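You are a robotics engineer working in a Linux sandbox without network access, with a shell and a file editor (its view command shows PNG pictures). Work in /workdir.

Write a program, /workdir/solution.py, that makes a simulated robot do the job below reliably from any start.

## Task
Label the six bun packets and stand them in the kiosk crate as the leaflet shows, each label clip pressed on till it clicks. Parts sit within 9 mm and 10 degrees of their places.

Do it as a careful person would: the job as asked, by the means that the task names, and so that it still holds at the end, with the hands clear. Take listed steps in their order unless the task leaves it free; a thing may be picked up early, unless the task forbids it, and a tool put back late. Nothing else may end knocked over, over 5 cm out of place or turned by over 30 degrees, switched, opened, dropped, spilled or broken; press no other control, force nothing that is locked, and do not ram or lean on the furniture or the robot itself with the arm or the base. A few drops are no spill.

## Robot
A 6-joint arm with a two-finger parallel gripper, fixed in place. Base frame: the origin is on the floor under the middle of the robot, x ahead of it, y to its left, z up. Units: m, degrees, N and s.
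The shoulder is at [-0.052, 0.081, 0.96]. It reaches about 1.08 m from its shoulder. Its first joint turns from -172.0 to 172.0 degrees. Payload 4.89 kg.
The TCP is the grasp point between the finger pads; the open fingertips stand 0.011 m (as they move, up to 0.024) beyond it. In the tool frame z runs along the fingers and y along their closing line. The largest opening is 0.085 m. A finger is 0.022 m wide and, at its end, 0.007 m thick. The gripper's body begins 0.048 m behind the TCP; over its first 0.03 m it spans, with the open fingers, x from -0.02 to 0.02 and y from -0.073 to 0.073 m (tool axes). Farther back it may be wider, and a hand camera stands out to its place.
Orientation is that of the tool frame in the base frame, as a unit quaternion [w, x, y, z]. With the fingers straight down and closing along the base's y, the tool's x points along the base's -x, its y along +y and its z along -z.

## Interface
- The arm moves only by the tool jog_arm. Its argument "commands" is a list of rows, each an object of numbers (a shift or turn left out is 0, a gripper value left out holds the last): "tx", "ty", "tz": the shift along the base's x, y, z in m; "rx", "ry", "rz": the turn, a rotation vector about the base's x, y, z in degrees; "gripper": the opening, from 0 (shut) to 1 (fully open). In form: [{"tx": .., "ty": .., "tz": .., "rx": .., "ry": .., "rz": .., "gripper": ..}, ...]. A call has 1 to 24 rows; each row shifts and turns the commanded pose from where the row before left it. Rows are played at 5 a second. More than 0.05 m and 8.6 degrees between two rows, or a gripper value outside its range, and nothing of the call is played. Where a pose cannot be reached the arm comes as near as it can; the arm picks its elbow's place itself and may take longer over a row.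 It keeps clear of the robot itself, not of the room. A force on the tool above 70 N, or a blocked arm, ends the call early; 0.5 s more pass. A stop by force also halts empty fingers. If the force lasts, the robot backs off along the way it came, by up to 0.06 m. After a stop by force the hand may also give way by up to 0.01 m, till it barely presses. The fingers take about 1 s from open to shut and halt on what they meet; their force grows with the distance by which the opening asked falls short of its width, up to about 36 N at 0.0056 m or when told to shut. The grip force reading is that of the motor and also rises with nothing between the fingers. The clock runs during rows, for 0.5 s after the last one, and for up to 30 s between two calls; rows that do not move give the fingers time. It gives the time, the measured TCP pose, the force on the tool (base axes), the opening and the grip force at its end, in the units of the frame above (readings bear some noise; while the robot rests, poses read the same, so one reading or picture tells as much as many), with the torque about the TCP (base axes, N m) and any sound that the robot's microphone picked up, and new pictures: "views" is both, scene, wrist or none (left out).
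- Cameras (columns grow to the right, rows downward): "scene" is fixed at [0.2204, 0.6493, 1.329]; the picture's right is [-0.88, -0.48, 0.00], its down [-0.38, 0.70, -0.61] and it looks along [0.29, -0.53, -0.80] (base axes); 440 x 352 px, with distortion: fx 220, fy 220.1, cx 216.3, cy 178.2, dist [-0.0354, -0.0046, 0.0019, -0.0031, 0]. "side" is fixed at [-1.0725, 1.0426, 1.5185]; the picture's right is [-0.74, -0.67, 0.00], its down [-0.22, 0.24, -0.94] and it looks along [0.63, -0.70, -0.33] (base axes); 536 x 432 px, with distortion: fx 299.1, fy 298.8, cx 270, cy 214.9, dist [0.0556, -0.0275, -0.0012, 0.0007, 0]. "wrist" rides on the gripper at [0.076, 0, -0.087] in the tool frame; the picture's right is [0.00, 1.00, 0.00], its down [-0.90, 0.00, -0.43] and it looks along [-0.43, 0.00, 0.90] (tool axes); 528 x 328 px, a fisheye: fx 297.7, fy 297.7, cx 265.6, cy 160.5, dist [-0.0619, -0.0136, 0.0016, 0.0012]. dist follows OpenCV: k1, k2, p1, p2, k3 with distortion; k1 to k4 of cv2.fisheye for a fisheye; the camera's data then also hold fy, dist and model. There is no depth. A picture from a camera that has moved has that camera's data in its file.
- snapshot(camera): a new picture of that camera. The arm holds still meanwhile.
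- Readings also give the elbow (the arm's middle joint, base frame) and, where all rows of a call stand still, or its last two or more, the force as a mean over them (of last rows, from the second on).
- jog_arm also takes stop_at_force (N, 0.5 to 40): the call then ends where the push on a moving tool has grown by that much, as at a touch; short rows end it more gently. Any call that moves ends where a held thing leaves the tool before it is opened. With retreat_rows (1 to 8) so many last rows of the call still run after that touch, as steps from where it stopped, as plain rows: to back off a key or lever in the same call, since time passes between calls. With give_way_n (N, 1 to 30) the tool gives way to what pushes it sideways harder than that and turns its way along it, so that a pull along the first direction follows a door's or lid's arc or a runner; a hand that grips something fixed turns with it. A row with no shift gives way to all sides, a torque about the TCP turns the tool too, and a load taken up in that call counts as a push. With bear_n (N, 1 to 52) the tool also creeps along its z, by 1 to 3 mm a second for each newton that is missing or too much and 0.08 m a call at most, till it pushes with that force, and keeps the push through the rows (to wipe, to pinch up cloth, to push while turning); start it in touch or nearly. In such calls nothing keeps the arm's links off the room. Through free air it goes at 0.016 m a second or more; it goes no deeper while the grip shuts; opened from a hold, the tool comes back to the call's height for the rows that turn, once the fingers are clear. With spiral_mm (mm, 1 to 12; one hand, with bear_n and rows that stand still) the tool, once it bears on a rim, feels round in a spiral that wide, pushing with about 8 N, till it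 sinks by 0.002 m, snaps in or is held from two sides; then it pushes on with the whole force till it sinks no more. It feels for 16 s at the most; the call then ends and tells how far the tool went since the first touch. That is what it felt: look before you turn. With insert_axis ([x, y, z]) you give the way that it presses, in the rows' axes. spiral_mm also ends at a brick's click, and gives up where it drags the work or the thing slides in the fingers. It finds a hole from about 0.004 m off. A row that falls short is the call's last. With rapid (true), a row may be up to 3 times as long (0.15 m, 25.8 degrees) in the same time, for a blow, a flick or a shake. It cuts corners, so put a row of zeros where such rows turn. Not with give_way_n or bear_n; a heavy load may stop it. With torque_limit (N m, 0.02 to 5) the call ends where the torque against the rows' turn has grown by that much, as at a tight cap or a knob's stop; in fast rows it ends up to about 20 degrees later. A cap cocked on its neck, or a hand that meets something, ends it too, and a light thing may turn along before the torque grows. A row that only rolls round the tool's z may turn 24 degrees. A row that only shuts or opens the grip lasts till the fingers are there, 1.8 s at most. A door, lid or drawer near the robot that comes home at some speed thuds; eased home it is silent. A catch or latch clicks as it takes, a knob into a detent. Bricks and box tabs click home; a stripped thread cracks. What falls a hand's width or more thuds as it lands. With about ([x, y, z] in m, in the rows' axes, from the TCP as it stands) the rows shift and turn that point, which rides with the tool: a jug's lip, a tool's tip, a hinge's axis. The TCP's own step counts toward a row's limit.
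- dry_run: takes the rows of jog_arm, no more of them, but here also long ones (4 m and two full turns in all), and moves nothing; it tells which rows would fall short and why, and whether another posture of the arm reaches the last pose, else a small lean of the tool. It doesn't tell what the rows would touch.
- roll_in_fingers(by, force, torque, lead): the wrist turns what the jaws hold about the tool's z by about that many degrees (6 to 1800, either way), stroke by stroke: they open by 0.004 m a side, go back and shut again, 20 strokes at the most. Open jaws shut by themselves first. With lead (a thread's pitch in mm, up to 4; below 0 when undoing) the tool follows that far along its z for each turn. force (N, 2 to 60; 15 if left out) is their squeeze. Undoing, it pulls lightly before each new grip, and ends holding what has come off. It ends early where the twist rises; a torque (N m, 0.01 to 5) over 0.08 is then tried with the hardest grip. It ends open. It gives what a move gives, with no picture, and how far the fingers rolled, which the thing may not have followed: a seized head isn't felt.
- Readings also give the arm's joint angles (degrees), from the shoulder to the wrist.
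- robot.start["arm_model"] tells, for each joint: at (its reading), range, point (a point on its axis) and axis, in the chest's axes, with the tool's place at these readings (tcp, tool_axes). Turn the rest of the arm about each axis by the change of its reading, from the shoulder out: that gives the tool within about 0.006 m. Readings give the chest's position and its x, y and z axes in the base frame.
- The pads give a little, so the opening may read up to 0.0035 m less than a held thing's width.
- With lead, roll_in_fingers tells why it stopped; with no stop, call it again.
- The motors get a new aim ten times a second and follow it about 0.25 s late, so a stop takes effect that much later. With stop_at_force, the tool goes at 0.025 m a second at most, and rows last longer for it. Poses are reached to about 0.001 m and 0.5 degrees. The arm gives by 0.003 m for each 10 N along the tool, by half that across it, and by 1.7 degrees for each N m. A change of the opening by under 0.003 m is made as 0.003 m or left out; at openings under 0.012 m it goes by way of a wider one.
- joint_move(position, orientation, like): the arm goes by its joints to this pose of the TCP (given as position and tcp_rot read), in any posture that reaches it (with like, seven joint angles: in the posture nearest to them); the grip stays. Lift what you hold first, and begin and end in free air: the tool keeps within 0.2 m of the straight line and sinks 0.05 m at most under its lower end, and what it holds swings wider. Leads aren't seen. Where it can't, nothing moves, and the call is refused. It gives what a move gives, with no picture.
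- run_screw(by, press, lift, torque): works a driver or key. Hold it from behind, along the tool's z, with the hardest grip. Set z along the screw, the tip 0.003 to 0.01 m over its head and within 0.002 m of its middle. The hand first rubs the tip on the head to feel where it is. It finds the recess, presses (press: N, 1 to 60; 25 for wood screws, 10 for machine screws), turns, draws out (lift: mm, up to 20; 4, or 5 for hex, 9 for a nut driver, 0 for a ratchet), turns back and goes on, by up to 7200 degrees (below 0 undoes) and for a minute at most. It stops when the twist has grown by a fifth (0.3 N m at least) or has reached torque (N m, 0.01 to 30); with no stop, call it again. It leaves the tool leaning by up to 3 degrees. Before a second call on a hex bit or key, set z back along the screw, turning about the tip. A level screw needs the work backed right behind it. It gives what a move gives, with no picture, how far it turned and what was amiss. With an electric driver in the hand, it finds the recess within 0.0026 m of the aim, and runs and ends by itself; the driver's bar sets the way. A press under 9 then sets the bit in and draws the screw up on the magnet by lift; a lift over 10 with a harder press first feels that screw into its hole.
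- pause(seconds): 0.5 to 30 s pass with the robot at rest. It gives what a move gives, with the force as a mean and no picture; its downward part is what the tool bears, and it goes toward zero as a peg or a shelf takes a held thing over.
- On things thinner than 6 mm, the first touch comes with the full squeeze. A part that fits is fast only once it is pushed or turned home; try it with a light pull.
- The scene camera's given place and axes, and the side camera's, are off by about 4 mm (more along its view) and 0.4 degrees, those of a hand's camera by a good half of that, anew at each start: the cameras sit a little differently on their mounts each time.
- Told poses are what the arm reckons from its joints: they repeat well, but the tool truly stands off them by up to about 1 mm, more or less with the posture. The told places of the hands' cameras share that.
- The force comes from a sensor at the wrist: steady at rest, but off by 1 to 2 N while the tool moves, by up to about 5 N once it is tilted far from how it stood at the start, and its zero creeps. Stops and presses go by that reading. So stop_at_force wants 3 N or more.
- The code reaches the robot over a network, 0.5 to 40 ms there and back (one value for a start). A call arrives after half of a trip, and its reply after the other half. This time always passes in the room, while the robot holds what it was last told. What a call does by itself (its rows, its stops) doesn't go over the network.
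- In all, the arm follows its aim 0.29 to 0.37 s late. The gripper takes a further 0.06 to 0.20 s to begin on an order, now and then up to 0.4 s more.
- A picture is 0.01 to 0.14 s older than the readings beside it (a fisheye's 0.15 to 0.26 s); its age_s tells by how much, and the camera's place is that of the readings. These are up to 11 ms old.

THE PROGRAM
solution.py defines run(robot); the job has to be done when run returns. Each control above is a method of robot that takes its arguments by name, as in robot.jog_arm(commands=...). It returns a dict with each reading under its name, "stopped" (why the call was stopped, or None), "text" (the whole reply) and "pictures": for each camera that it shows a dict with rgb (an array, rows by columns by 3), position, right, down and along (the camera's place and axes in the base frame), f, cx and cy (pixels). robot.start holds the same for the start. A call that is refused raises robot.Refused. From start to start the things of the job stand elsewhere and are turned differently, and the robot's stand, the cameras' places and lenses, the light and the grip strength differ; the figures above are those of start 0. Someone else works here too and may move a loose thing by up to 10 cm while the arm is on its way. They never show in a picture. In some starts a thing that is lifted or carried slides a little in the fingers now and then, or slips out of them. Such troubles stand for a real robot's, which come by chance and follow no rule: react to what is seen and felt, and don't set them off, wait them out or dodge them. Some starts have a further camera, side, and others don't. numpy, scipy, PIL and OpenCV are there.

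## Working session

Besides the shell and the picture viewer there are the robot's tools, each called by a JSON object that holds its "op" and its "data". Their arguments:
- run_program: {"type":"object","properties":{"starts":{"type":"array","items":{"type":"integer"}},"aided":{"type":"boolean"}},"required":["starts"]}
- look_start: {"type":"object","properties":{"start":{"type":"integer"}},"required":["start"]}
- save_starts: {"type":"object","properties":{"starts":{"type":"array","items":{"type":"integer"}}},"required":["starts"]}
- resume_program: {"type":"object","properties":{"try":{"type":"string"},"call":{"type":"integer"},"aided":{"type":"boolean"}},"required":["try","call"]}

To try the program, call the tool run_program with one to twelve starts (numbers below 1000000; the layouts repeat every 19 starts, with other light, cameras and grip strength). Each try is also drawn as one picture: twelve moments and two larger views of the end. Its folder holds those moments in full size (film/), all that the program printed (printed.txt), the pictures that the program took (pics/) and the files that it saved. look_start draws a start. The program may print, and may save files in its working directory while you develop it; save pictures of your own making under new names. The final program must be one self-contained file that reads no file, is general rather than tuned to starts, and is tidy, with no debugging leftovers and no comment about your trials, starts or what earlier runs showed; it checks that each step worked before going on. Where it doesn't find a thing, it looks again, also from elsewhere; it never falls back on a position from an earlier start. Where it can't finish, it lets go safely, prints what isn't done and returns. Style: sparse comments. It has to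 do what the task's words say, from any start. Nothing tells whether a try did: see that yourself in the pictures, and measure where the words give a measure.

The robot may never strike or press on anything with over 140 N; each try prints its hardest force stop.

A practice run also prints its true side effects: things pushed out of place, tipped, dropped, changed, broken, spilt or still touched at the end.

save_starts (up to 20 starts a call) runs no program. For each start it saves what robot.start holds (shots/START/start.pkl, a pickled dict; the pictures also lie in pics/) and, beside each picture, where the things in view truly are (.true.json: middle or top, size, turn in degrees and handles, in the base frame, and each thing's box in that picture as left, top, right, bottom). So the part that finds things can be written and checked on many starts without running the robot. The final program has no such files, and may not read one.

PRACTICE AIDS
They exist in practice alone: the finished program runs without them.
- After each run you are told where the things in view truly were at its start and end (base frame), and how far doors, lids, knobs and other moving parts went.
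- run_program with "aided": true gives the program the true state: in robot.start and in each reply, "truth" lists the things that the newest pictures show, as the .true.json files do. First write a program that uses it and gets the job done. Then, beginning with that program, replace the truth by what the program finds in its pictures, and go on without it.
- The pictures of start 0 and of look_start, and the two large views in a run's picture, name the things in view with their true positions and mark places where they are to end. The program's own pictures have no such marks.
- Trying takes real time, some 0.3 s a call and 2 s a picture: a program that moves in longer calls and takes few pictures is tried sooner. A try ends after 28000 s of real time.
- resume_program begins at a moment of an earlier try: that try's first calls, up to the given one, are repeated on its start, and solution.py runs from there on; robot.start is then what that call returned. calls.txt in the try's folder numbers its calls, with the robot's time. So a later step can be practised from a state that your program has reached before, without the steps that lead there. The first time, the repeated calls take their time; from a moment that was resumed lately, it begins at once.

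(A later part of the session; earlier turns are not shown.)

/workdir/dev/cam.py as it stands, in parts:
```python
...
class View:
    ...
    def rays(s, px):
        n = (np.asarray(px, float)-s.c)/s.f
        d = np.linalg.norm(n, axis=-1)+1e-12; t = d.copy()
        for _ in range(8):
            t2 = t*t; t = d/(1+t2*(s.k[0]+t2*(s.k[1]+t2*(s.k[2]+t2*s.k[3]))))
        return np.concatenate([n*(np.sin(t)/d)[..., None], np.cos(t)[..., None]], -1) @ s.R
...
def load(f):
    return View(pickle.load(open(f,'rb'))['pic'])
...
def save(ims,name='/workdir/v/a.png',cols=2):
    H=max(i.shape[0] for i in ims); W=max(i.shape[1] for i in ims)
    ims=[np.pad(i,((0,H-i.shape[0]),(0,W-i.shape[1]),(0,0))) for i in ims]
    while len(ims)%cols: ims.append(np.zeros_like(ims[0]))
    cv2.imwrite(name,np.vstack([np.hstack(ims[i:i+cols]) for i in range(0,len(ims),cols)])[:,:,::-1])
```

{"op": "run_program", "data": {"starts": [0,1,2,3,4,5,6,7,8,9], "aided": true}}

```text
start 0: the program ran to its end; ended at 43 s after 29 calls; force stops 0; side effects: none; picture: runs/009_start0/film.png
truly, at the start (base frame, m): golden bun packet middle [0.824, 0.507, 0.819], turned 133.0 degrees; golden bun packet middle [0.95, 0.419, 0.819], turned -61.0 degrees; sugared bun packet middle [1.078, 0.216, 0.819], turned -99.0 degrees; sugared bun packet middle [0.596, 0.526, 0.819], turned -54.0 degrees; cocoa bun packet middle [0.607, 0.385, 0.819], turned 129.0 degrees; cocoa bun packet middle [0.931, 0.066, 0.819], turned -51.0 degrees; red label clip middle [0.729, 0.153, 0.777], turned -41.0 degrees; red label clip middle [0.558, 0.303, 0.777], turned -41.0 degrees; green label clip middle [0.5, 0.353, 0.777], turned -41.0 degrees; green label clip middle [0.672, 0.203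, 0.777], turned -41.0 degrees; blue label clip middle [0.615, 0.253, 0.777], turned -41.0 degrees; blue label clip middle [0.787, 0.103, 0.777], turned -41.0 degrees; red sticker middle [0.387, 0.6, 0.815], turned -45.0 degrees; label feeder middle [0.421, 0.634, 0.777], turned -45.0 degrees; gift box right front ear middle [0.189, 0.683, 0.741], turned to -0.0 degrees (shut 90.0, open 0.0); gift box right inner wall middle [0.293, 0.69, 0.741], turned to 0.0 degrees (shut 90.0, open 0.0)
truly, at the end (base frame, m): golden bun packet middle [0.824, 0.507, 0.819], turned 133.0 degrees; golden bun packet middle [0.95, 0.419, 0.819], turned -61.0 degrees; sugared bun packet middle [1.078, 0.216, 0.819], turned -99.0 degrees; sugared bun packet middle [0.596, 0.526, 0.819], turned -54.0 degrees; cocoa bun packet middle [0.607, 0.385, 0.819], turned 129.0 degrees; cocoa bun packet middle [0.931, 0.066, 0.819], turned -51.0 degrees; red label clip middle [0.729, 0.153, 0.777], turned -41.0 degrees; red label clip middle [0.558, 0.303, 0.777], turned -41.0 degrees; green label clip middle [0.5, 0.353, 0.777], turned -41.0 degrees; green label clip middle [0.672, 0.203, 0.777], turned -41.0 degrees; blue label clip middle [0.615, 0.253, 0.777], turned -41.0 degrees; blue label clip middle [0.787, 0.103, 0.777], turned -41.0 degrees; red sticker middle [0.387, 0.6, 0.815], turned -45.0 degrees; label feeder middle [0.421, 0.634, 0.777], turned -45.0 degrees; label rail middle [0.643, 0.228, 0.765], turned -41.0 degrees; wooden kiosk crate middle [0.834, 0.29, 0.776], turned -45.0 degrees
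truly, parts that move: gift box right front ear turns from 90 (shut) to 0 (open) degrees: -0 at the start, -0 to -0 on the way, -0 at the end; gift box right inner wall turns from 90 (shut) to 0 (open) degrees: 0 at the start, 0 to 0 on the way, 0 at the end

start 1: the program ran to its end; ended at 36 s after 28 calls; force stops 0; side effects: none; picture: runs/009_start1/film.png
truly, at the start (base frame, m): golden bun packet middle [0.499, 0.418, 0.819], turned -28.0 degrees; golden bun packet middle [0.981, 0.013, 0.819], turned -46.0 degrees; sugared bun packet middle [1.082, 0.209, 0.819], turned 150.0 degrees; sugared bun packet middle [0.662, 0.416, 0.819], turned 14.0 degrees; cocoa bun packet middle [0.644, 0.553, 0.819], turned 42.0 degrees; cocoa bun packet middle [0.937, 0.348, 0.819], turned -39.0 degrees; red label clip middle [0.754, 0.07, 0.777], turned -41.0 degrees; red label clip middle [0.583, 0.22, 0.777], turned -41.0 degrees; green label clip middle [0.526, 0.271, 0.777], turned -41.0 degrees; green label clip middle [0.697, 0.12, 0.777], turned -41.0 degrees; blue label clip middle [0.64, 0.17, 0.777], turned -41.0 degrees; blue label clip middle [0.811, 0.019, 0.777], turned -41.0 degrees; label rail middle [0.668, 0.145, 0.765], turned -41.0 degrees; wooden kiosk crate middle [0.799, 0.255, 0.776], turned -45.0 degrees
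truly, at the end (base frame, m): golden bun packet middle [0.499, 0.418, 0.819], turned -28.0 degrees; golden bun packet middle [0.981, 0.013, 0.819], turned -46.0 degrees; sugared bun packet middle [1.082, 0.209, 0.819], turned 150.0 degrees; sugared bun packet middle [0.662, 0.416, 0.819], turned 14.0 degrees; cocoa bun packet middle [0.644, 0.553, 0.819], turned 42.0 degrees; cocoa bun packet middle [0.937, 0.348, 0.819], turned -39.0 degrees; red label clip middle [0.754, 0.07, 0.777], turned -41.0 degrees; red label clip middle [0.583, 0.22, 0.777], turned -41.0 degrees; green label clip middle [0.526, 0.271, 0.777], turned -41.0 degrees; green label clip middle [0.697, 0.12, 0.777], turned -41.0 degrees; blue label clip middle [0.64, 0.17, 0.777], turned -41.0 degrees; blue label clip middle [0.811, 0.019, 0.777], turned -41.0 degrees; label feeder middle [0.386, 0.598, 0.777], turned -45.0 degrees; red sticker middle [0.352, 0.564, 0.815], turned -45.0 degrees; leaflet middle [0.978, 0.523, 0.873], turned -41.0 degrees; wooden kiosk crate middle [0.799, 0.255, 0.776], turned -45.0 degrees

start 2: the program ran to its end; ended at 36 s after 28 calls; force stops 0; side effects: none; picture: runs/009_start2/film.png
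truly, at the start (base frame, m): golden bun packet middle [0.728, 0.583, 0.819], turned 145.0 degrees; golden bun packet middle [0.948, -0.022, 0.819], turned -128.0 degrees; sugared bun packet middle [1.058, 0.169, 0.819], turned -32.0 degrees; sugared bun packet middle [0.702, 0.472, 0.819], turned 142.0 degrees; cocoa bun packet middle [0.603, 0.391, 0.819], turned -30.0 degrees; cocoa bun packet middle [0.991, 0.115, 0.819], turned -50.0 degrees; red label clip middle [0.771, 0.06, 0.777], turned -47.0 degrees; red label clip middle [0.614, 0.226, 0.777], turned -47.0 degrees; green label clip middle [0.562, 0.281, 0.777], turned -47.0 degrees; green label clip middle [0.718, 0.115, 0.777], turned -47.0 degrees; blue label clip middle [0.666, 0.17, 0.777], turned -47.0 degrees; blue label clip middle [0.823, 0.005, 0.777], turned -47.0 degrees; label rail middle [0.692, 0.143, 0.765], turned -47.0 degrees
truly, at the end (base frame, m): golden bun packet middle [0.728, 0.583, 0.819], turned 145.0 degrees; golden bun packet middle [0.948, -0.022, 0.819], turned -128.0 degrees; sugared bun packet middle [1.058, 0.169, 0.819], turned -32.0 degrees; sugared bun packet middle [0.702, 0.472, 0.819], turned 142.0 degrees; cocoa bun packet middle [0.603, 0.391, 0.819], turned -30.0 degrees; cocoa bun packet middle [0.991, 0.115, 0.819], turned -50.0 degrees; red label clip middle [0.771, 0.06, 0.777], turned -47.0 degrees; red label clip middle [0.614, 0.226, 0.777], turned -47.0 degrees; green label clip middle [0.562, 0.281, 0.777], turned -47.0 degrees; green label clip middle [0.718, 0.115, 0.777], turned -47.0 degrees; blue label clip middle [0.666, 0.17, 0.777], turned -47.0 degrees; blue label clip middle [0.823, 0.005, 0.777], turned -47.0 degrees; red sticker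 middle [0.387, 0.6, 0.815], turned -45.0 degrees; label feeder middle [0.421, 0.634, 0.777], turned -45.0 degrees; wooden kiosk crate middle [0.834, 0.29, 0.776], turned -45.0 degrees

start 3: the program ran to its end; ended at 40 s after 28 calls; force stops 0; side effects: none; picture: runs/009_start3/film.png
truly, at the start (base frame, m): golden bun packet middle [0.653, 0.521, 0.819], turned 127.0 degrees; golden bun packet middle [0.967, -0.005, 0.819], turned -32.0 degrees; sugared bun packet middle [1.093, 0.161, 0.819], turned 21.0 degrees; sugared bun packet middle [0.671, 0.369, 0.819], turned -31.0 degrees; cocoa bun packet middle [0.534, 0.368, 0.819], turned 111.0 degrees; cocoa bun packet middle [1.02, 0.085, 0.819], turned -44.0 degrees; red label clip middle [0.616, 0.159, 0.777], turned -38.0 degrees; green label clip middle [0.556, 0.206, 0.777], turned -38.0 degrees; green label clip middle [0.736, 0.066, 0.777], turned -38.0 degrees; blue label clip middle [0.676, 0.112, 0.777], turned -38.0 degrees; red sticker middle [0.387, 0.529, 0.815], turned -45.0 degrees; label feeder middle [0.421, 0.563, 0.777], turned -45.0 degrees; gift box right inner wall middle [0.293, 0.619, 0.741], turned to 0.0 degrees (shut 90.0, open 0.0); gift box right front ear middle [0.189, 0.612, 0.741], turned to -0.0 degrees (shut 90.0, open 0.0); gift box right wall top middle [0.272, 0.64, 0.741], turned to 0.0 degrees (shut 90.0, open 0.0); gift box right outer wall middle [0.25, 0.662, 0.741], turned to 0.0 degrees (shut 90.0, open 0.0)
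truly, at the end (base frame, m): golden bun packet middle [0.653, 0.521, 0.819], turned 127.0 degrees; golden bun packet middle [0.967, -0.005, 0.819], turned -32.0 degrees; sugared bun packet middle [1.093, 0.161, 0.819], turned 21.0 degrees; sugared bun packet middle [0.671, 0.369, 0.819], turned -31.0 degrees; cocoa bun packet middle [0.534, 0.368, 0.819], turned 111.0 degrees; cocoa bun packet middle [1.02, 0.085, 0.819], turned -44.0 degrees; red label clip middle [0.616, 0.159, 0.777], turned -38.0 degrees; green label clip middle [0.556, 0.206, 0.777], turned -38.0 degrees; green label clip middle [0.736, 0.066, 0.777], turned -38.0 degrees; blue label clip middle [0.676, 0.112, 0.777], turned -38.0 degrees; label feeder middle [0.421, 0.563, 0.777], turned -45.0 degrees; red sticker middle [0.387, 0.529, 0.815], turned -45.0 degrees; leaflet middle [0.961, 0.445, 0.873], turned -46.0 degrees; wooden kiosk crate middle [0.834, 0.219, 0.776], turned -45.0 degrees; gift box right inner wall middle [0.293, 0.619, 0.741], turned to 0.0 degrees (shut 90.0, open 0.0)
truly, parts that move: gift box right inner wall turns from 90 (shut) to 0 (open) degrees: 0 at the start, 0 to 0 on the way, 0 at the end; gift box right front ear turns from 90 (shut) to 0 (open) degrees: -0 at the start, -0 to -0 on the way, -0 at the end; gift box right wall top turns from 90 (shut) to 0 (open) degrees: 0 at the start, 0 to 0 on the way, 0 at the end; gift box right outer wall turns from 90 (shut) to 0 (open) degrees: 0 at the start, 0 to 0 on the way, 0 at the end

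start 4: the program ran to its end; ended at 41 s after 28 calls; force stops 0; side effects: none; picture: runs/009_start4/film.png
truly, at the start (base frame, m): golden bun packet middle [0.714, 0.576, 0.819], turned -64.0 degrees; golden bun packet middle [0.926, 0.066, 0.819], turned -78.0 degrees; sugared bun packet middle [1.089, 0.229, 0.819], turned -112.0 degrees; sugared bun packet middle [0.612, 0.428, 0.819], turned -70.0 degrees; cocoa bun packet middle [0.909, 0.434, 0.819], turned 142.0 degrees; cocoa bun packet middle [1.042, 0.13, 0.819], turned -41.0 degrees; red label clip middle [0.728, 0.151, 0.777], turned -42.0 degrees; red label clip middle [0.558, 0.303, 0.777], turned -42.0 degrees; green label clip middle [0.501, 0.354, 0.777], turned -42.0 degrees; green label clip middle [0.672, 0.202, 0.777], turned -42.0 degrees; blue label clip middle [0.615, 0.252, 0.777], turned -42.0 degrees; blue label clip middle [0.785, 0.101, 0.777], turned -42.0 degrees; label rail middle [0.643, 0.227, 0.765], turned -42.0 degrees
truly, at the end (base frame, m): golden bun packet middle [0.714, 0.576, 0.819], turned -64.0 degrees; golden bun packet middle [0.926, 0.066, 0.819], turned -78.0 degrees; sugared bun packet middle [1.089, 0.229, 0.819], turned -112.0 degrees; sugared bun packet middle [0.612, 0.428, 0.819], turned -70.0 degrees; cocoa bun packet middle [0.909, 0.434, 0.819], turned 142.0 degrees; cocoa bun packet middle [1.042, 0.13, 0.819], turned -41.0 degrees; red label clip middle [0.728, 0.151, 0.777], turned -42.0 degrees; red label clip middle [0.558, 0.303, 0.777], turned -42.0 degrees; green label clip middle [0.501, 0.354, 0.777], turned -42.0 degrees; green label clip middle [0.672, 0.202, 0.777], turned -42.0 degrees; blue label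 clip middle [0.615, 0.252, 0.777], turned -42.0 degrees; blue label clip middle [0.785, 0.101, 0.777], turned -42.0 degrees; leaflet middle [1.037, 0.544, 0.873], turned -44.0 degrees; label feeder middle [0.421, 0.634, 0.777], turned -45.0 degrees; red sticker middle [0.387, 0.6, 0.815], turned -45.0 degrees; wooden kiosk crate middle [0.834, 0.29, 0.776], turned -45.0 degrees

start 5: the program ran to its end; ended at 42 s after 28 calls; force stops 0; side effects: none; picture: runs/009_start5/film.png
truly, at the start (base frame, m): golden bun packet middle [0.406, 0.802, 0.819], turned -177.0 degrees; golden bun packet middle [0.684, 0.521, 0.819], turned 110.0 degrees; sugared bun packet middle [0.646, 0.766, 0.819], turned -156.0 degrees; sugared bun packet middle [0.137, 0.753, 0.819], turned 41.0 degrees; cocoa bun packet middle [0.128, 0.61, 0.819], turned -102.0 degrees; cocoa bun packet middle [0.64, 0.659, 0.819], turned -25.0 degrees; red label clip middle [0.449, 0.466, 0.777], turned 2.0 degrees; red label clip middle [0.221, 0.459, 0.777], turned 2.0 degrees; green label clip middle [0.145, 0.456, 0.777], turned 2.0 degrees; green label clip middle [0.373, 0.464, 0.777], turned 2.0 degrees; blue label clip middle [0.297, 0.461, 0.777], turned 2.0 degrees; blue label clip middle [0.525, 0.469, 0.777], turned 2.0 degrees; label rail middle [0.335, 0.463, 0.765], turned 2.0 degrees; wooden kiosk crate middle [0.385, 0.645, 0.776], turned 0.0 degrees
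truly, at the end (base frame, m): golden bun packet middle [0.406, 0.802, 0.819], turned -177.0 degrees; golden bun packet middle [0.684, 0.521, 0.819], turned 110.0 degrees; sugared bun packet middle [0.646, 0.766, 0.819], turned -156.0 degrees; sugared bun packet middle [0.137, 0.753, 0.819], turned 41.0 degrees; cocoa bun packet middle [0.128, 0.61, 0.819], turned -102.0 degrees; cocoa bun packet middle [0.64, 0.659, 0.819], turned -25.0 degrees; red label clip middle [0.449, 0.466, 0.777], turned 2.0 degrees; red label clip middle [0.221, 0.459, 0.777], turned 2.0 degrees; green label clip middle [0.145, 0.456, 0.777], turned 2.0 degrees; green label clip middle [0.373, 0.464, 0.777], turned 2.0 degrees; blue label clip middle [0.297, 0.461, 0.777], turned 2.0 degrees; blue label clip middle [0.525, 0.469, 0.777], turned 2.0 degrees; leaflet middle [0.342, 0.944, 0.873], turned -1.0 degrees; wooden kiosk crate middle [0.385, 0.645, 0.776], turned 0.0 degrees; label feeder middle [-0.15, 0.596, 0.777], turned 0.0 degrees; red sticker middle [-0.15, 0.548, 0.815], turned 0.0 degrees

start 6: the program ran to its end; ended at 42 s after 28 calls; force stops 0; side effects: none; picture: runs/009_start6/film.png
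truly, at the start (base frame, m): golden bun packet middle [0.664, 0.546, 0.819], turned 151.0 degrees; golden bun packet middle [0.851, 0.411, 0.819], turned 133.0 degrees; sugared bun packet middle [0.993, 0.179, 0.819], turned -56.0 degrees; sugared bun packet middle [0.586, 0.473, 0.819], turned -82.0 degrees; cocoa bun packet middle [0.47, 0.429, 0.819], turned 128.0 degrees; cocoa bun packet middle [0.934, 0.104, 0.819], turned -48.0 degrees; red label clip middle [0.728, 0.057, 0.777], turned -42.0 degrees; red label clip middle [0.56, 0.211, 0.777], turned -42.0 degrees; green label clip middle [0.504, 0.262, 0.777], turned -42.0 degrees; green label clip middle [0.672, 0.109, 0.777], turned -42.0 degrees; blue label clip middle [0.616, 0.16, 0.777], turned -42.0 degrees; blue label clip middle [0.784, 0.006, 0.777], turned -42.0 degrees; red sticker middle [0.317, 0.6, 0.815], turned -45.0 degrees; label feeder middle [0.351, 0.634, 0.777], turned -45.0 degrees
truly, at the end (base frame, m): golden bun packet middle [0.664, 0.546, 0.819], turned 151.0 degrees; golden bun packet middle [0.851, 0.411, 0.819], turned 133.0 degrees; sugared bun packet middle [0.993, 0.179, 0.819], turned -56.0 degrees; sugared bun packet middle [0.586, 0.473, 0.819], turned -82.0 degrees; cocoa bun packet middle [0.47, 0.429, 0.819], turned 128.0 degrees; cocoa bun packet middle [0.934, 0.104, 0.819], turned -48.0 degrees; red label clip middle [0.728, 0.057, 0.777], turned -42.0 degrees; red label clip middle [0.56, 0.211, 0.777], turned -42.0 degrees; green label clip middle [0.504, 0.262, 0.777], turned -42.0 degrees; green label clip middle [0.672, 0.109, 0.777], turned -42.0 degrees; blue label clip middle [0.616, 0.16, 0.777], turned -42.0 degrees; blue label clip middle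 [0.784, 0.006, 0.777], turned -42.0 degrees; red sticker middle [0.317, 0.6, 0.815], turned -45.0 degrees; label feeder middle [0.351, 0.634, 0.777], turned -45.0 degrees; wooden kiosk crate middle [0.764, 0.29, 0.776], turned -45.0 degrees; label rail middle [0.644, 0.134, 0.765], turned -42.0 degrees

start 7: the program ran to its end; ended at 38 s after 28 calls; force stops 0; side effects: none; picture: runs/009_start7/film.png
truly, at the start (base frame, m): golden bun packet middle [0.735, 0.56, 0.819], turned 89.0 degrees; golden bun packet middle [0.946, 0.021, 0.819], turned 25.0 degrees; sugared bun packet middle [1.021, 0.166, 0.819], turned -100.0 degrees; sugared bun packet middle [0.655, 0.404, 0.819], turned 72.0 degrees; cocoa bun packet middle [0.586, 0.504, 0.819], turned -173.0 degrees; cocoa bun packet middle [1.116, 0.247, 0.819], turned 125.0 degrees; red label clip middle [0.785, 0.112, 0.777], turned -41.0 degrees; red label clip middle [0.613, 0.262, 0.777], turned -41.0 degrees; green label clip middle [0.556, 0.312, 0.777], turned -41.0 degrees; green label clip middle [0.728, 0.162, 0.777], turned -41.0 degrees; blue label clip middle [0.67, 0.212, 0.777], turned -41.0 degrees; blue label clip middle [0.842, 0.062, 0.777], turned -41.0 degrees; red sticker middle [0.387, 0.6, 0.815], turned -45.0 degrees; label feeder middle [0.421, 0.634, 0.777], turned -45.0 degrees; gift box right inner wall middle [0.293, 0.69, 0.741], turned to 0.0 degrees (shut 90.0, open 0.0); gift box right wall top middle [0.271, 0.711, 0.741], turned to 0.0 degrees (shut 90.0, open 0.0)
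truly, at the end (base frame, m): golden bun packet middle [0.735, 0.56, 0.819], turned 89.0 degrees; golden bun packet middle [0.946, 0.021, 0.819], turned 25.0 degrees; sugared bun packet middle [1.021, 0.166, 0.819], turned -100.0 degrees; sugared bun packet middle [0.655, 0.404, 0.819], turned 72.0 degrees; cocoa bun packet middle [0.586, 0.504, 0.819], turned -173.0 degrees; cocoa bun packet middle [1.116, 0.247, 0.819], turned 125.0 degrees; red label clip middle [0.785, 0.112, 0.777], turned -41.0 degrees; red label clip middle [0.613, 0.262, 0.777], turned -41.0 degrees; green label clip middle [0.556, 0.312, 0.777], turned -41.0 degrees; green label clip middle [0.728, 0.162, 0.777], turned -41.0 degrees; blue label clip middle [0.67, 0.212, 0.777], turned -41.0 degrees; blue label clip middle [0.842, 0.062, 0.777], turned -41.0 degrees; red sticker middle [0.387, 0.6, 0.815], turned -45.0 degrees; label feeder middle [0.421, 0.634, 0.777], turned -45.0 degrees; wooden kiosk crate middle [0.834, 0.29, 0.776], turned -45.0 degrees; label rail middle [0.699, 0.187, 0.765], turned -41.0 degrees
truly, parts that move: gift box right inner wall turns from 90 (shut) to 0 (open) degrees: 0 at the start, 0 to 0 on the way, 0 at the end; gift box right wall top turns from 90 (shut) to 0 (open) degrees: 0 at the start, 0 to 0 on the way, 0 at the end

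start 8: the program ran to its end; ended at 36 s after 28 calls; force stops 0; side effects: none; picture: runs/009_start8/film.png
truly, at the start (base frame, m): golden bun packet middle [0.769, 0.409, 0.819], turned 24.0 degrees; golden bun packet middle [0.956, -0.14, 0.819], turned -48.0 degrees; sugared bun packet middle [1.091, -0.012, 0.819], turned -52.0 degrees; sugared bun packet middle [0.647, 0.313, 0.819], turned -17.0 degrees; cocoa bun packet middle [0.572, 0.24, 0.819], turned -49.0 degrees; cocoa bun packet middle [1.031, -0.097, 0.819], turned -45.0 degrees; red label clip middle [0.798, -0.106, 0.777], turned -49.0 degrees; red label clip middle [0.647, 0.065, 0.777], turned -49.0 degrees; green label clip middle [0.597, 0.122, 0.777], turned -49.0 degrees; green label clip middle [0.748, -0.049, 0.777], turned -49.0 degrees; blue label clip middle [0.697, 0.008, 0.777], turned -49.0 degrees; blue label clip middle [0.848, -0.163, 0.777], turned -49.0 degrees; label rail middle [0.722, -0.021, 0.765], turned -49.0 degrees; red sticker middle [0.423, 0.423, 0.815], turned -45.0 degrees; wooden kiosk crate middle [0.87, 0.113, 0.776], turned -45.0 degrees; label feeder middle [0.457, 0.457, 0.777], turned -45.0 degrees
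truly, at the end (base frame, m): golden bun packet middle [0.769, 0.409, 0.819], turned 24.0 degrees; golden bun packet middle [0.956, -0.14, 0.819], turned -48.0 degrees; sugared bun packet middle [1.091, -0.012, 0.819], turned -52.0 degrees; sugared bun packet middle [0.647, 0.313, 0.819], turned -17.0 degrees; cocoa bun packet middle [0.572, 0.24, 0.819], turned -49.0 degrees; cocoa bun packet middle [1.031, -0.097, 0.819], turned -45.0 degrees; red label clip middle [0.798, -0.106, 0.777], turned -49.0 degrees; red label clip middle [0.647, 0.065, 0.777], turned -49.0 degrees; green label clip middle [0.597, 0.122, 0.777], turned -49.0 degrees; green label clip middle [0.748, -0.049, 0.777], turned -49.0 degrees; blue label clip middle [0.697, 0.008, 0.777], turned -49.0 degrees; blue label clip middle [0.848, -0.163, 0.777], turned -49.0 degrees; leaflet middle [1.069, 0.376, 0.873], turned -42.0 degrees; label feeder middle [0.457, 0.457, 0.777], turned -45.0 degrees; wooden kiosk crate middle [0.87, 0.113, 0.776], turned -45.0 degrees; red sticker middle [0.423, 0.423, 0.815], turned -45.0 degrees
truly, parts that move: gift box right inner wall turns from 90 (shut) to 0 (open) degrees: 0 at the start, 0 to 0 on the way, 0 at the end; gift box right wall top turns from 90 (shut) to 0 (open) degrees: 0 at the start, 0 to 0 on the way, 0 at the end

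start 9: the program ran to its end; ended at 38 s after 28 calls; force stops 0; side effects: none; picture: runs/009_start9/film.png
truly, at the start (base frame, m): golden bun packet middle [0.699, 0.408, 0.819], turned 157.0 degrees; golden bun packet middle [0.994, -0.077, 0.819], turned -127.0 degrees; sugared bun packet middle [1.054, 0.096, 0.819], turned 126.0 degrees; sugared bun packet middle [0.731, 0.56, 0.819], turned -99.0 degrees; cocoa bun packet middle [0.533, 0.408, 0.819], turned 69.0 degrees; cocoa bun packet middle [1.008, 0.046, 0.819], turned -43.0 degrees; red label clip middle [0.834, -0.003, 0.777], turned -46.0 degrees; red label clip middle [0.675, 0.161, 0.777], turned -46.0 degrees; green label clip middle [0.622, 0.215, 0.777], turned -46.0 degrees; green label clip middle [0.781, 0.052, 0.777], turned -46.0 degrees; blue label clip middle [0.728, 0.106, 0.777], turned -46.0 degrees; blue label clip middle [0.887, -0.057, 0.777], turned -46.0 degrees; label rail middle [0.755, 0.079, 0.765], turned -46.0 degrees
truly, at the end (base frame, m): golden bun packet middle [0.699, 0.408, 0.819], turned 157.0 degrees; golden bun packet middle [0.994, -0.077, 0.819], turned -127.0 degrees; sugared bun packet middle [1.054, 0.096, 0.819], turned 126.0 degrees; sugared bun packet middle [0.731, 0.56, 0.819], turned -99.0 degrees; cocoa bun packet middle [0.533, 0.408, 0.819], turned 69.0 degrees; cocoa bun packet middle [1.008, 0.046, 0.819], turned -43.0 degrees; red label clip middle [0.834, -0.003, 0.777], turned -46.0 degrees; red label clip middle [0.675, 0.161, 0.777], turned -46.0 degrees; green label clip middle [0.622, 0.215, 0.777], turned -46.0 degrees; green label clip middle [0.781, 0.052, 0.777], turned -46.0 degrees; blue label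 clip middle [0.728, 0.106, 0.777], turned -46.0 degrees; blue label clip middle [0.887, -0.057, 0.777], turned -46.0 degrees; label feeder middle [0.421, 0.563, 0.777], turned -45.0 degrees; red sticker middle [0.387, 0.529, 0.815], turned -45.0 degrees; wooden kiosk crate middle [0.834, 0.22, 0.776], turned -45.0 degrees
truly, parts that move: gift box right inner wall turns from 90 (shut) to 0 (open) degrees: 0 at the start, 0 to 0 on the way, 0 at the end
```

```bash
cd /workdir; cp solution.py dev/collect.py
cat > dev/t4.py <<'EOF'
from cam import *
ims=[]
for i in (0,3,7,8):
    for n in ('f0','f1','c0','c1','s0','s1'):
        ims.append(load(f'/workdir/runs/009_start{i}/{n}.pkl').rgb[::-1,::-1])
save([cv2.resize(i,None,fx=0.75,fy=0.75,interpolation=cv2.INTER_AREA) for i in ims],cols=4)
ims=[]
for i in range(10):
    for n in ('p0','p1','p2','p3','p4','p5'):
        ims.append(load(f'/workdir/runs/009_start{i}/{n}.pkl').rgb[::-1,::-1][70:270,170:360])
save(ims,'/workdir/v/b.png',cols=10)
EOF
cd dev; python3 t4.py
```

```text
(no output)
```

View /workdir/v/a.png

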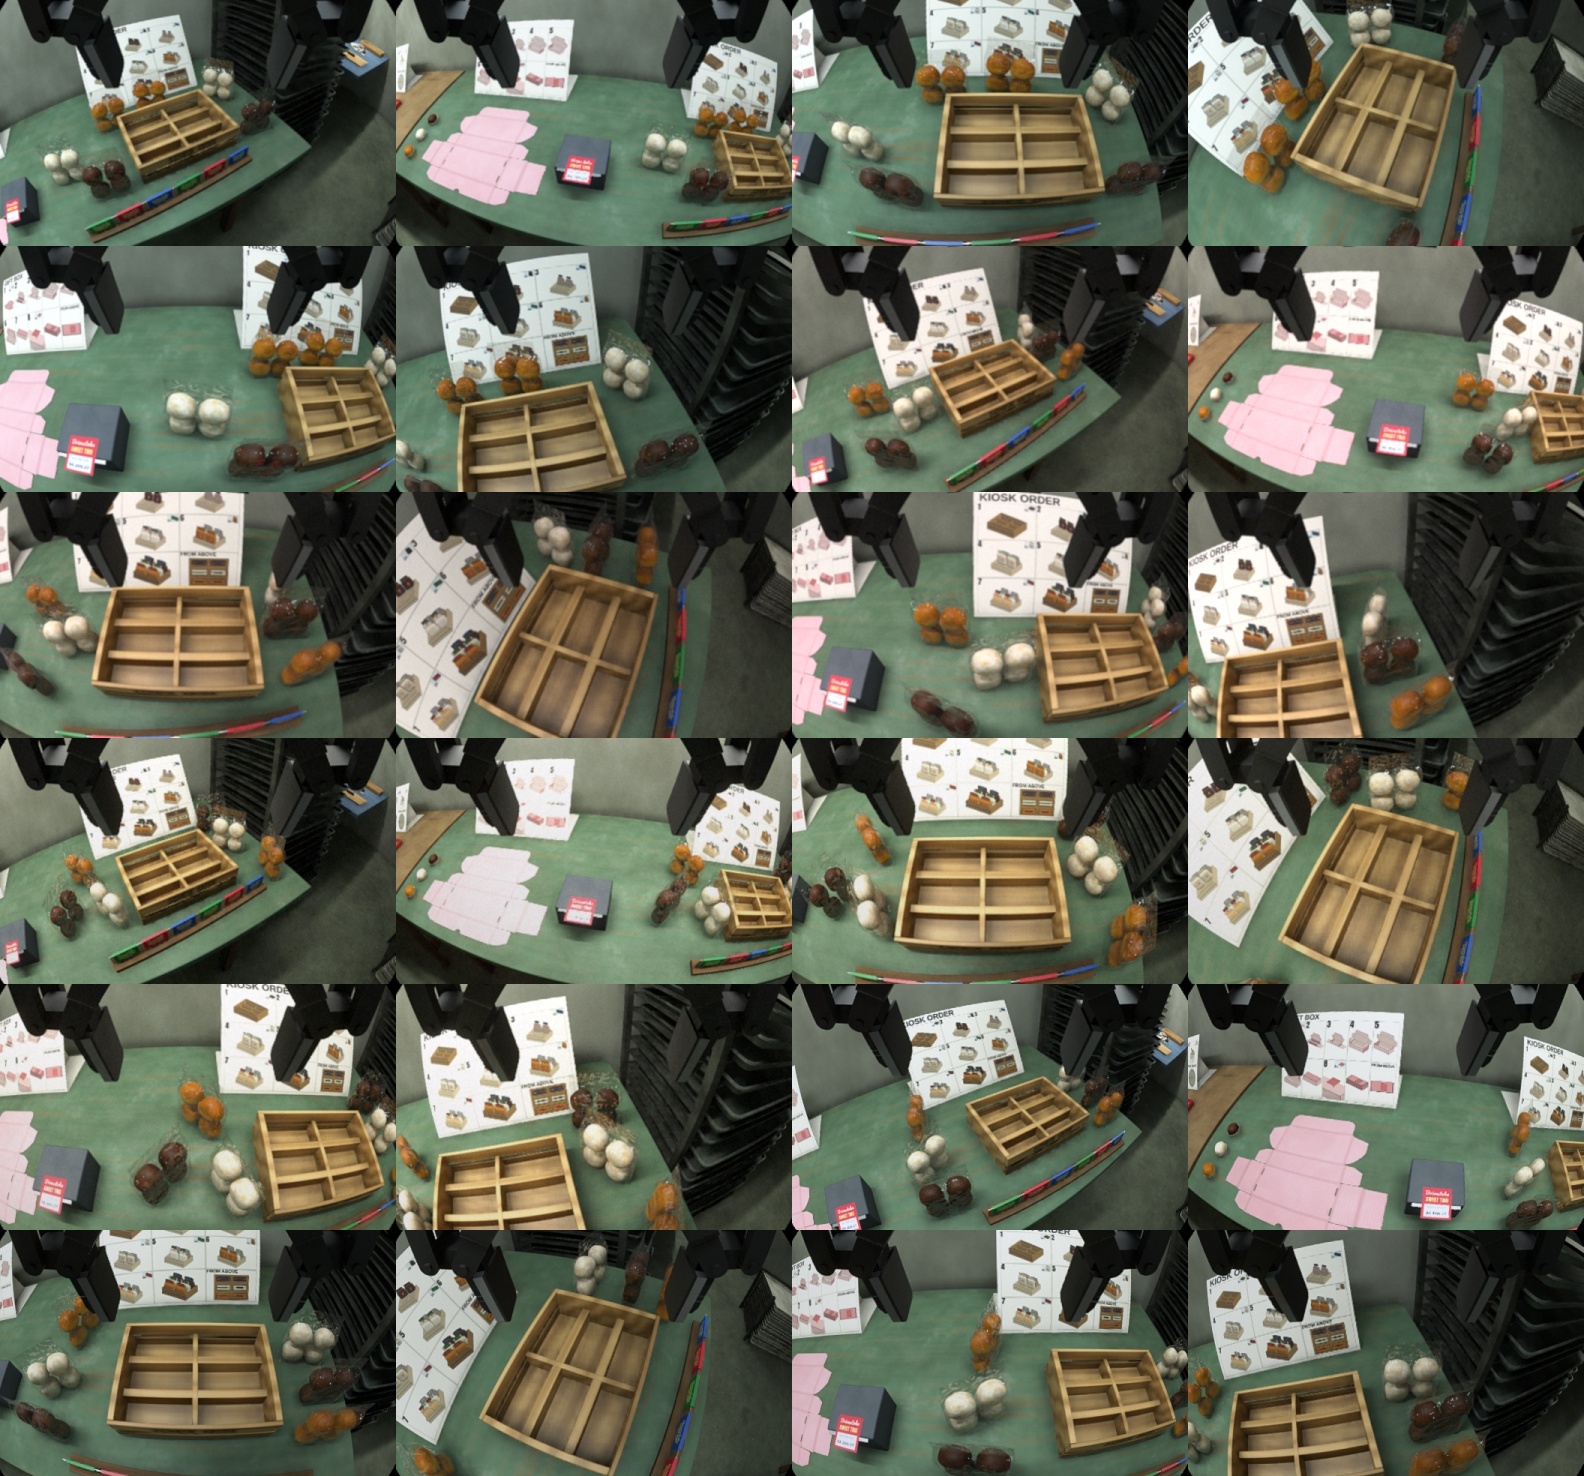

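View /workdir/v/b.png

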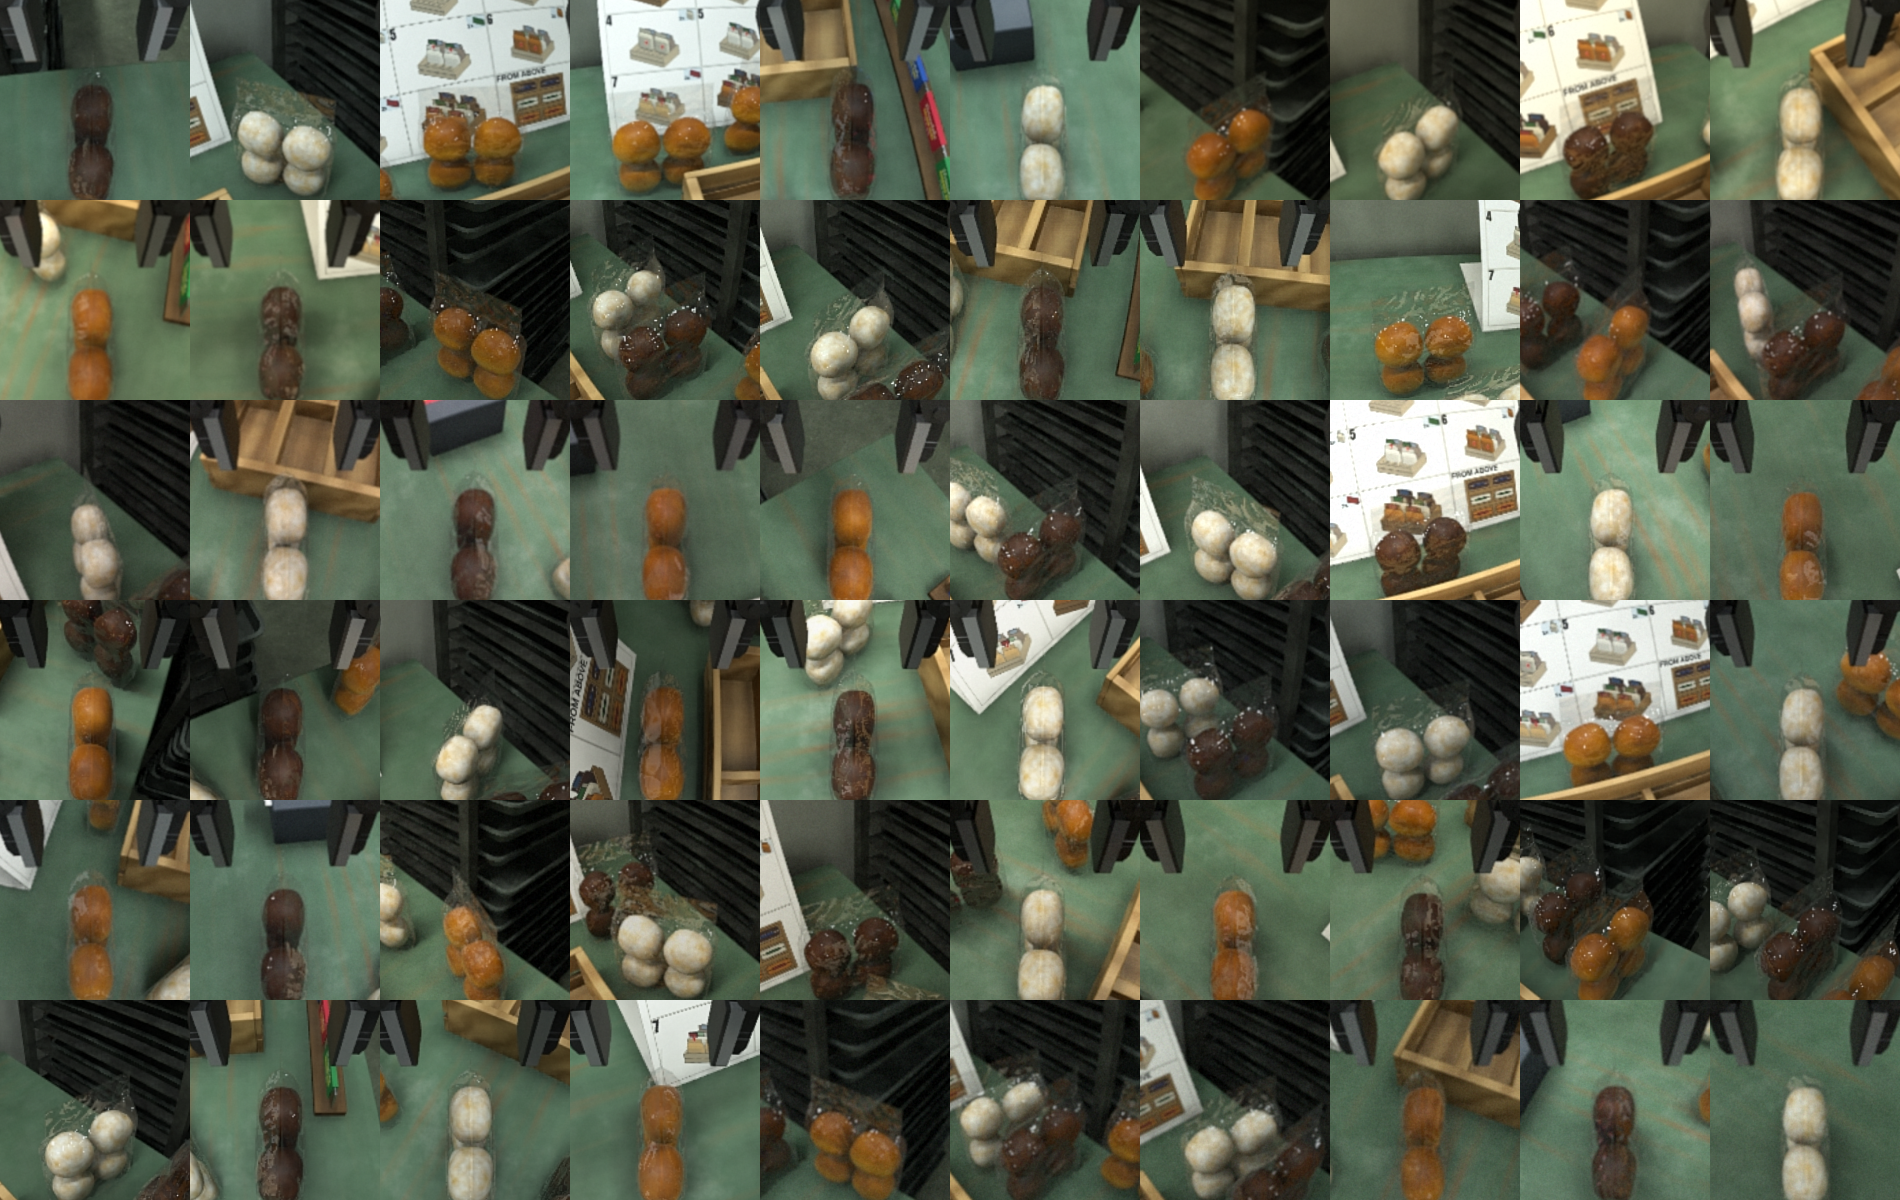

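```bash
cd /workdir; cat > dev/label.py <<'EOF'
from cam import *
import glob,os
def rz(y):
    y=np.radians(y); return np.array([[np.cos(y),-np.sin(y),0],[np.sin(y),np.cos(y),0],[0,0,1]])
BUNS=np.array([[x,0,z] for z in (0.084,0.029) for x in (-0.027,0.027)]); RAD=np.array([0.0255,0.018,0.027])
def hit_ell(o,d,c,R,rad):
    oo=((o-c)@R)/rad; dd=(d@R)/rad
    A=(dd*dd).sum(-1); B=dd@oo; D=B*B-A*(oo@oo-1)
    t=(-B-np.sqrt(np.maximum(D,0)))/A
    return np.where((D>0)&(t>0),t,np.inf)
def hit_box(o,d,c,R,h):
    oo=(o-c)@R; dd=d@R+1e-12
    t1=(-h-oo)/dd; t2=(h-oo)/dd
    a=np.minimum(t1,t2).max(-1); b=np.maximum(t1,t2).min(-1)
    return np.where((a<b)&(a>0),a,np.inf)
NAMES=['other','table','wood','cocoa','sugared','golden','red','green','blue','leaflet','rail','finger']
def label(V,T,p,R):
    yy,xx=np.mgrid[:328,:528]; d=V.rays(np.stack([xx,yy],-1)); o=V.pos
    best=np.full(xx.shape,np.inf); lab=np.zeros(xx.shape,np.uint8)
    def put(t,n):
        m=t<best; best[m]=t[m]; lab[m]=NAMES.index(n) if n in NAMES else 255
    for t in T:
        c=np.array(t['centre']); n=t['name']
        if 'yaw' not in t: continue
        Q=rz(t['yaw'])
        if 'bun packet' in n:
            for b in BUNS: put(hit_ell(o,d,c+Q@(b-[0,0,0.079]),Q,RAD),n.split()[0])
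        elif 'clip' in n: put(hit_box(o,d,c,Q,np.array([.031,.003,.015])),n.split()[0])
        elif 'crate' in n:
            put(hit_box(o,d,c,Q,np.array(t['size'])/2),'wood')
            put(hit_box(o,d,c+Q@[-0.06,0.1,-0.046],Q,np.array([.41,.35,.01])),'table')
            put(hit_box(o,d,c+Q@[-0.535,-0.05,0],Q,np.array([.07,.08,.04])),'other')
        elif 'rail' in n:
            put(hit_box(o,d,c-[0,0,0.019],Q,np.array([.235,.02,.006])),'rail'); put(hit_box(o,d,c,Q,np.array([.235,.001,.025])),'x')
        elif n=='leaflet':
            from scipy.spatial.transform import Rotation as Rot
            put(hit_box(o,d,c,Q@Rot.from_euler('x',-35,degrees=True).as_matrix(),np.array([.21,.002,.163])),'leaflet')
    for s in (-1,1):
        put(hit_box(o,d,p+R@[0,s*0.05,-0.025],R,np.array([.02,.03,.045])),'x')
    put(hit_box(o,d,p+R@[0,0,-0.07],R,np.array([.025,.08,.025])),'x')
    return lab
def dataset(pat='/workdir/runs/009_start*'):
    for dd in sorted(glob.glob(pat)):
        T=pickle.load(open(dd+'/truth.pkl','rb'))
        for f in sorted(glob.glob(dd+'/??.pkl')):
            D=pickle.load(open(f,'rb')); yield dd,f,View(D['pic']),T,D['p'],D['R']
if __name__=='__main__':
    out=[]
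    last=None
    for dd,f,V,T,p,R in dataset():
        lab=label(V,T,p,R); er=np.where(cv2.erode(lab,np.ones((5,5)))==cv2.dilate(lab,np.ones((5,5))),lab,255)
        out.append((f,er.astype(np.uint8)))
        tab=np.median(V.rgb[er==1],0)
        if dd!=last: print('\n',dd[-7:],end=' '); last=dd
        if f[-6] in 'fcs' or f[-5]=='0': print('%d:%.2f,%.2f'%(tab[1],np.log(tab[0]/tab[1]),np.log(tab[2]/tab[1])),end=' ')
    pickle.dump(out,open('/workdir/dev/labels.pkl','wb'))
EOF
cd dev; time python3 label.py
```

```text
 _start0 108:-0.26,-0.17 121:-0.27,-0.20 111:-0.27,-0.17 123:-0.28,-0.20 126:-0.29,-0.21 105:-0.27,-0.20 121:-0.27,-0.18 127:-0.29,-0.21 92:-0.27,-0.20 
 _start1 120:-0.17,-0.32 110:-0.19,-0.32 101:-0.17,-0.32 127:-0.19,-0.32 136:-0.19,-0.33 96:-0.19,-0.33 132:-0.18,-0.30 126:-0.17,-0.33 99:-0.19,-0.33 
 _start2 99:-0.23,-0.24 102:-0.26,-0.24 95:-0.24,-0.25 134:-0.25,-0.24 127:-0.26,-0.26 87:-0.26,-0.26 100:-0.26,-0.24 112:-0.24,-0.24 98:-0.24,-0.25 
 _start3 107:-0.15,-0.18 81:-0.20,-0.24 89:-0.18,-0.23 123:-0.19,-0.21 137:-0.20,-0.22 96:-0.19,-0.22 114:-0.18,-0.19 124:-0.17,-0.22 91:-0.18,-0.23 
 _start4 140:-0.21,-0.23 125:-0.20,-0.23 121:-0.21,-0.22 137:-0.23,-0.24 148:-0.24,-0.24 111:-0.21,-0.23 136:-0.22,-0.22 144:-0.22,-0.24 121:-0.19,-0.24 
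 _start5 146:-0.19,-0.22 116:-0.23,-0.23 116:-0.22,-0.24 106:-0.24,-0.26 142:-0.21,-0.24 128:-0.21,-0.22 144:-0.22,-0.22 155:-0.21,-0.23 105:-0.22,-0.25 
 _start6 106:-0.24,-0.20 93:-0.26,-0.20 80:-0.24,-0.19 117:-0.23,-0.20 126:-0.25,-0.20 82:-0.26,-0.22 116:-0.24,-0.19 98:-0.23,-0.20 92:-0.26,-0.22 
 _start7 126:-0.18,-0.25 123:-0.22,-0.28 109:-0.18,-0.26 140:-0.21,-0.26 152:-0.20,-0.24 106:-0.21,-0.27 128:-0.20,-0.24 133:-0.21,-0.27 119:-0.19,-0.28 
 _start8 94:-0.23,-0.21 96:-0.25,-0.21 88:-0.24,-0.23 121:-0.26,-0.23 123:-0.26,-0.24 89:-0.25,-0.23 100:-0.26,-0.21 114:-0.26,-0.24 81:-0.25,-0.24 
 _start9 91:-0.22,-0.22 97:-0.26,-0.24 91:-0.22,-0.22 120:-0.25,-0.23 119:-0.25,-0.24 89:-0.25,-0.24 104:-0.25,-0.21 118:-0.25,-0.25 90:-0.22,-0.24 
real	1m3.621s
user	0m58.135s
sys	0m5.458s
```

```bash
cd /workdir; cat > dev/t5.py <<'EOF'
from label import *
def feats(rgb):
    L=np.log(cv2.GaussianBlur(rgb.astype(np.float32),(0,0),0.8)+10)
    F=np.stack([L[...,0]-L[...,1],L[...,2]-L[...,1],L.mean(-1)],-1)
    m=(F[...,0]<-0.09)&(F[...,0]>-0.42)&(F[...,1]<-0.08)&(F[...,1]>-0.42)&(F[...,2]>4.15)
    return F-np.median(F[m],0)
labs=dict(pickle.load(open('labels.pkl','rb')))
X=[];Y=[]
rng=np.random.default_rng(0)
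for dd,f,V,T,p,R in dataset():
    F=feats(V.rgb); lab=labs[f]
    for k in range(11):
        idx=np.flatnonzero(lab==k)
        if len(idx):
            idx=rng.choice(idx,min(len(idx),400 if k else 1200),replace=False); X.append(F.reshape(-1,3)[idx]); Y+= [k]*len(idx)
X=np.vstack(X);Y=np.array(Y); pickle.dump((X,Y),open('xy.pkl','wb'))
for k in range(11):
    x=X[Y==k]; print(NAMES[k].ljust(8),len(x),*[np.round(np.percentile(x[:,j],[3,16,50,84,97]),2) for j in range(3)])
cols=[(90,90,90),(0,160,0),(230,200,120),(150,60,200),(255,255,255),(255,130,0),(255,0,0),(0,255,0),(0,80,255),(0,255,255),(255,0,255)]
ims=[]
o=rng.permutation(len(X))[:120000]
for i,j,ci,cj,si,sj in ((0,1,0.4,-0.1,350,300),(0,2,0.4,-0.4,350,200)):
    im=np.zeros((700,750,3),np.uint8)
    x=np.clip(((X[o,i]-ci)*si+375).astype(int),0,749); y=np.clip((350-(X[o,j]-cj)*sj).astype(int),0,699)
    im[y,x]=np.array(cols)[Y[o]]; ims.append(im)
save(ims)
EOF
cd dev; python3 t5.py
```

```text
other    168000 [-0.02  0.07  0.13  0.17  0.37] [-0.03  0.    0.05  0.14  0.26] [-1.7  -1.04 -0.36  0.06  0.63]
table    56000 [-0.05 -0.03 -0.    0.05  0.14] [-0.04 -0.02 -0.    0.02  0.04] [-0.48 -0.2   0.    0.14  0.26]
wood     54289 [0.3  0.36 0.4  0.47 0.53] [-0.41 -0.31 -0.19 -0.11 -0.02] [-0.87 -0.48  0.    0.39  0.64]
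cocoa    48851 [0.17 0.27 0.39 0.49 0.56] [-0.2  -0.09 -0.01  0.06  0.1 ] [-1.04 -0.84 -0.61 -0.34 -0.11]
sugared  50192 [0.19 0.22 0.25 0.27 0.3 ] [-0.06 -0.01  0.04  0.09  0.13] [-0.3   0.01  0.43  0.71  0.9 ]
golden   48353 [0.38 0.48 0.57 0.64 0.68] [-0.86 -0.67 -0.45 -0.26 -0.13] [-0.72 -0.5  -0.29 -0.05  0.16]
red      14395 [0.58 0.7  1.03 1.31 1.5 ] [-0.29  0.01  0.26  0.35  0.41] [-0.84 -0.54 -0.19  0.12  0.36]
green    17007 [-0.74 -0.57 -0.33 -0.05  0.06] [-0.55 -0.42 -0.3  -0.17 -0.09] [-0.92 -0.62 -0.25  0.06  0.23]
blue     14735 [-0.35 -0.24 -0.1   0.06  0.15] [0.12 0.36 0.63 0.74 0.79] [-0.74 -0.44 -0.06  0.24  0.39]
leaflet  49227 [0.17 0.19 0.2  0.29 0.51] [-0.22  0.03  0.16  0.19  0.23] [-0.24  0.22  0.68  0.9   1.08]
rail     37899 [0.16 0.35 0.4  0.42 0.48] [-0.17 -0.12 -0.09 -0.05  0.09] [-0.88 -0.56 -0.34 -0.18 -0.07]
```

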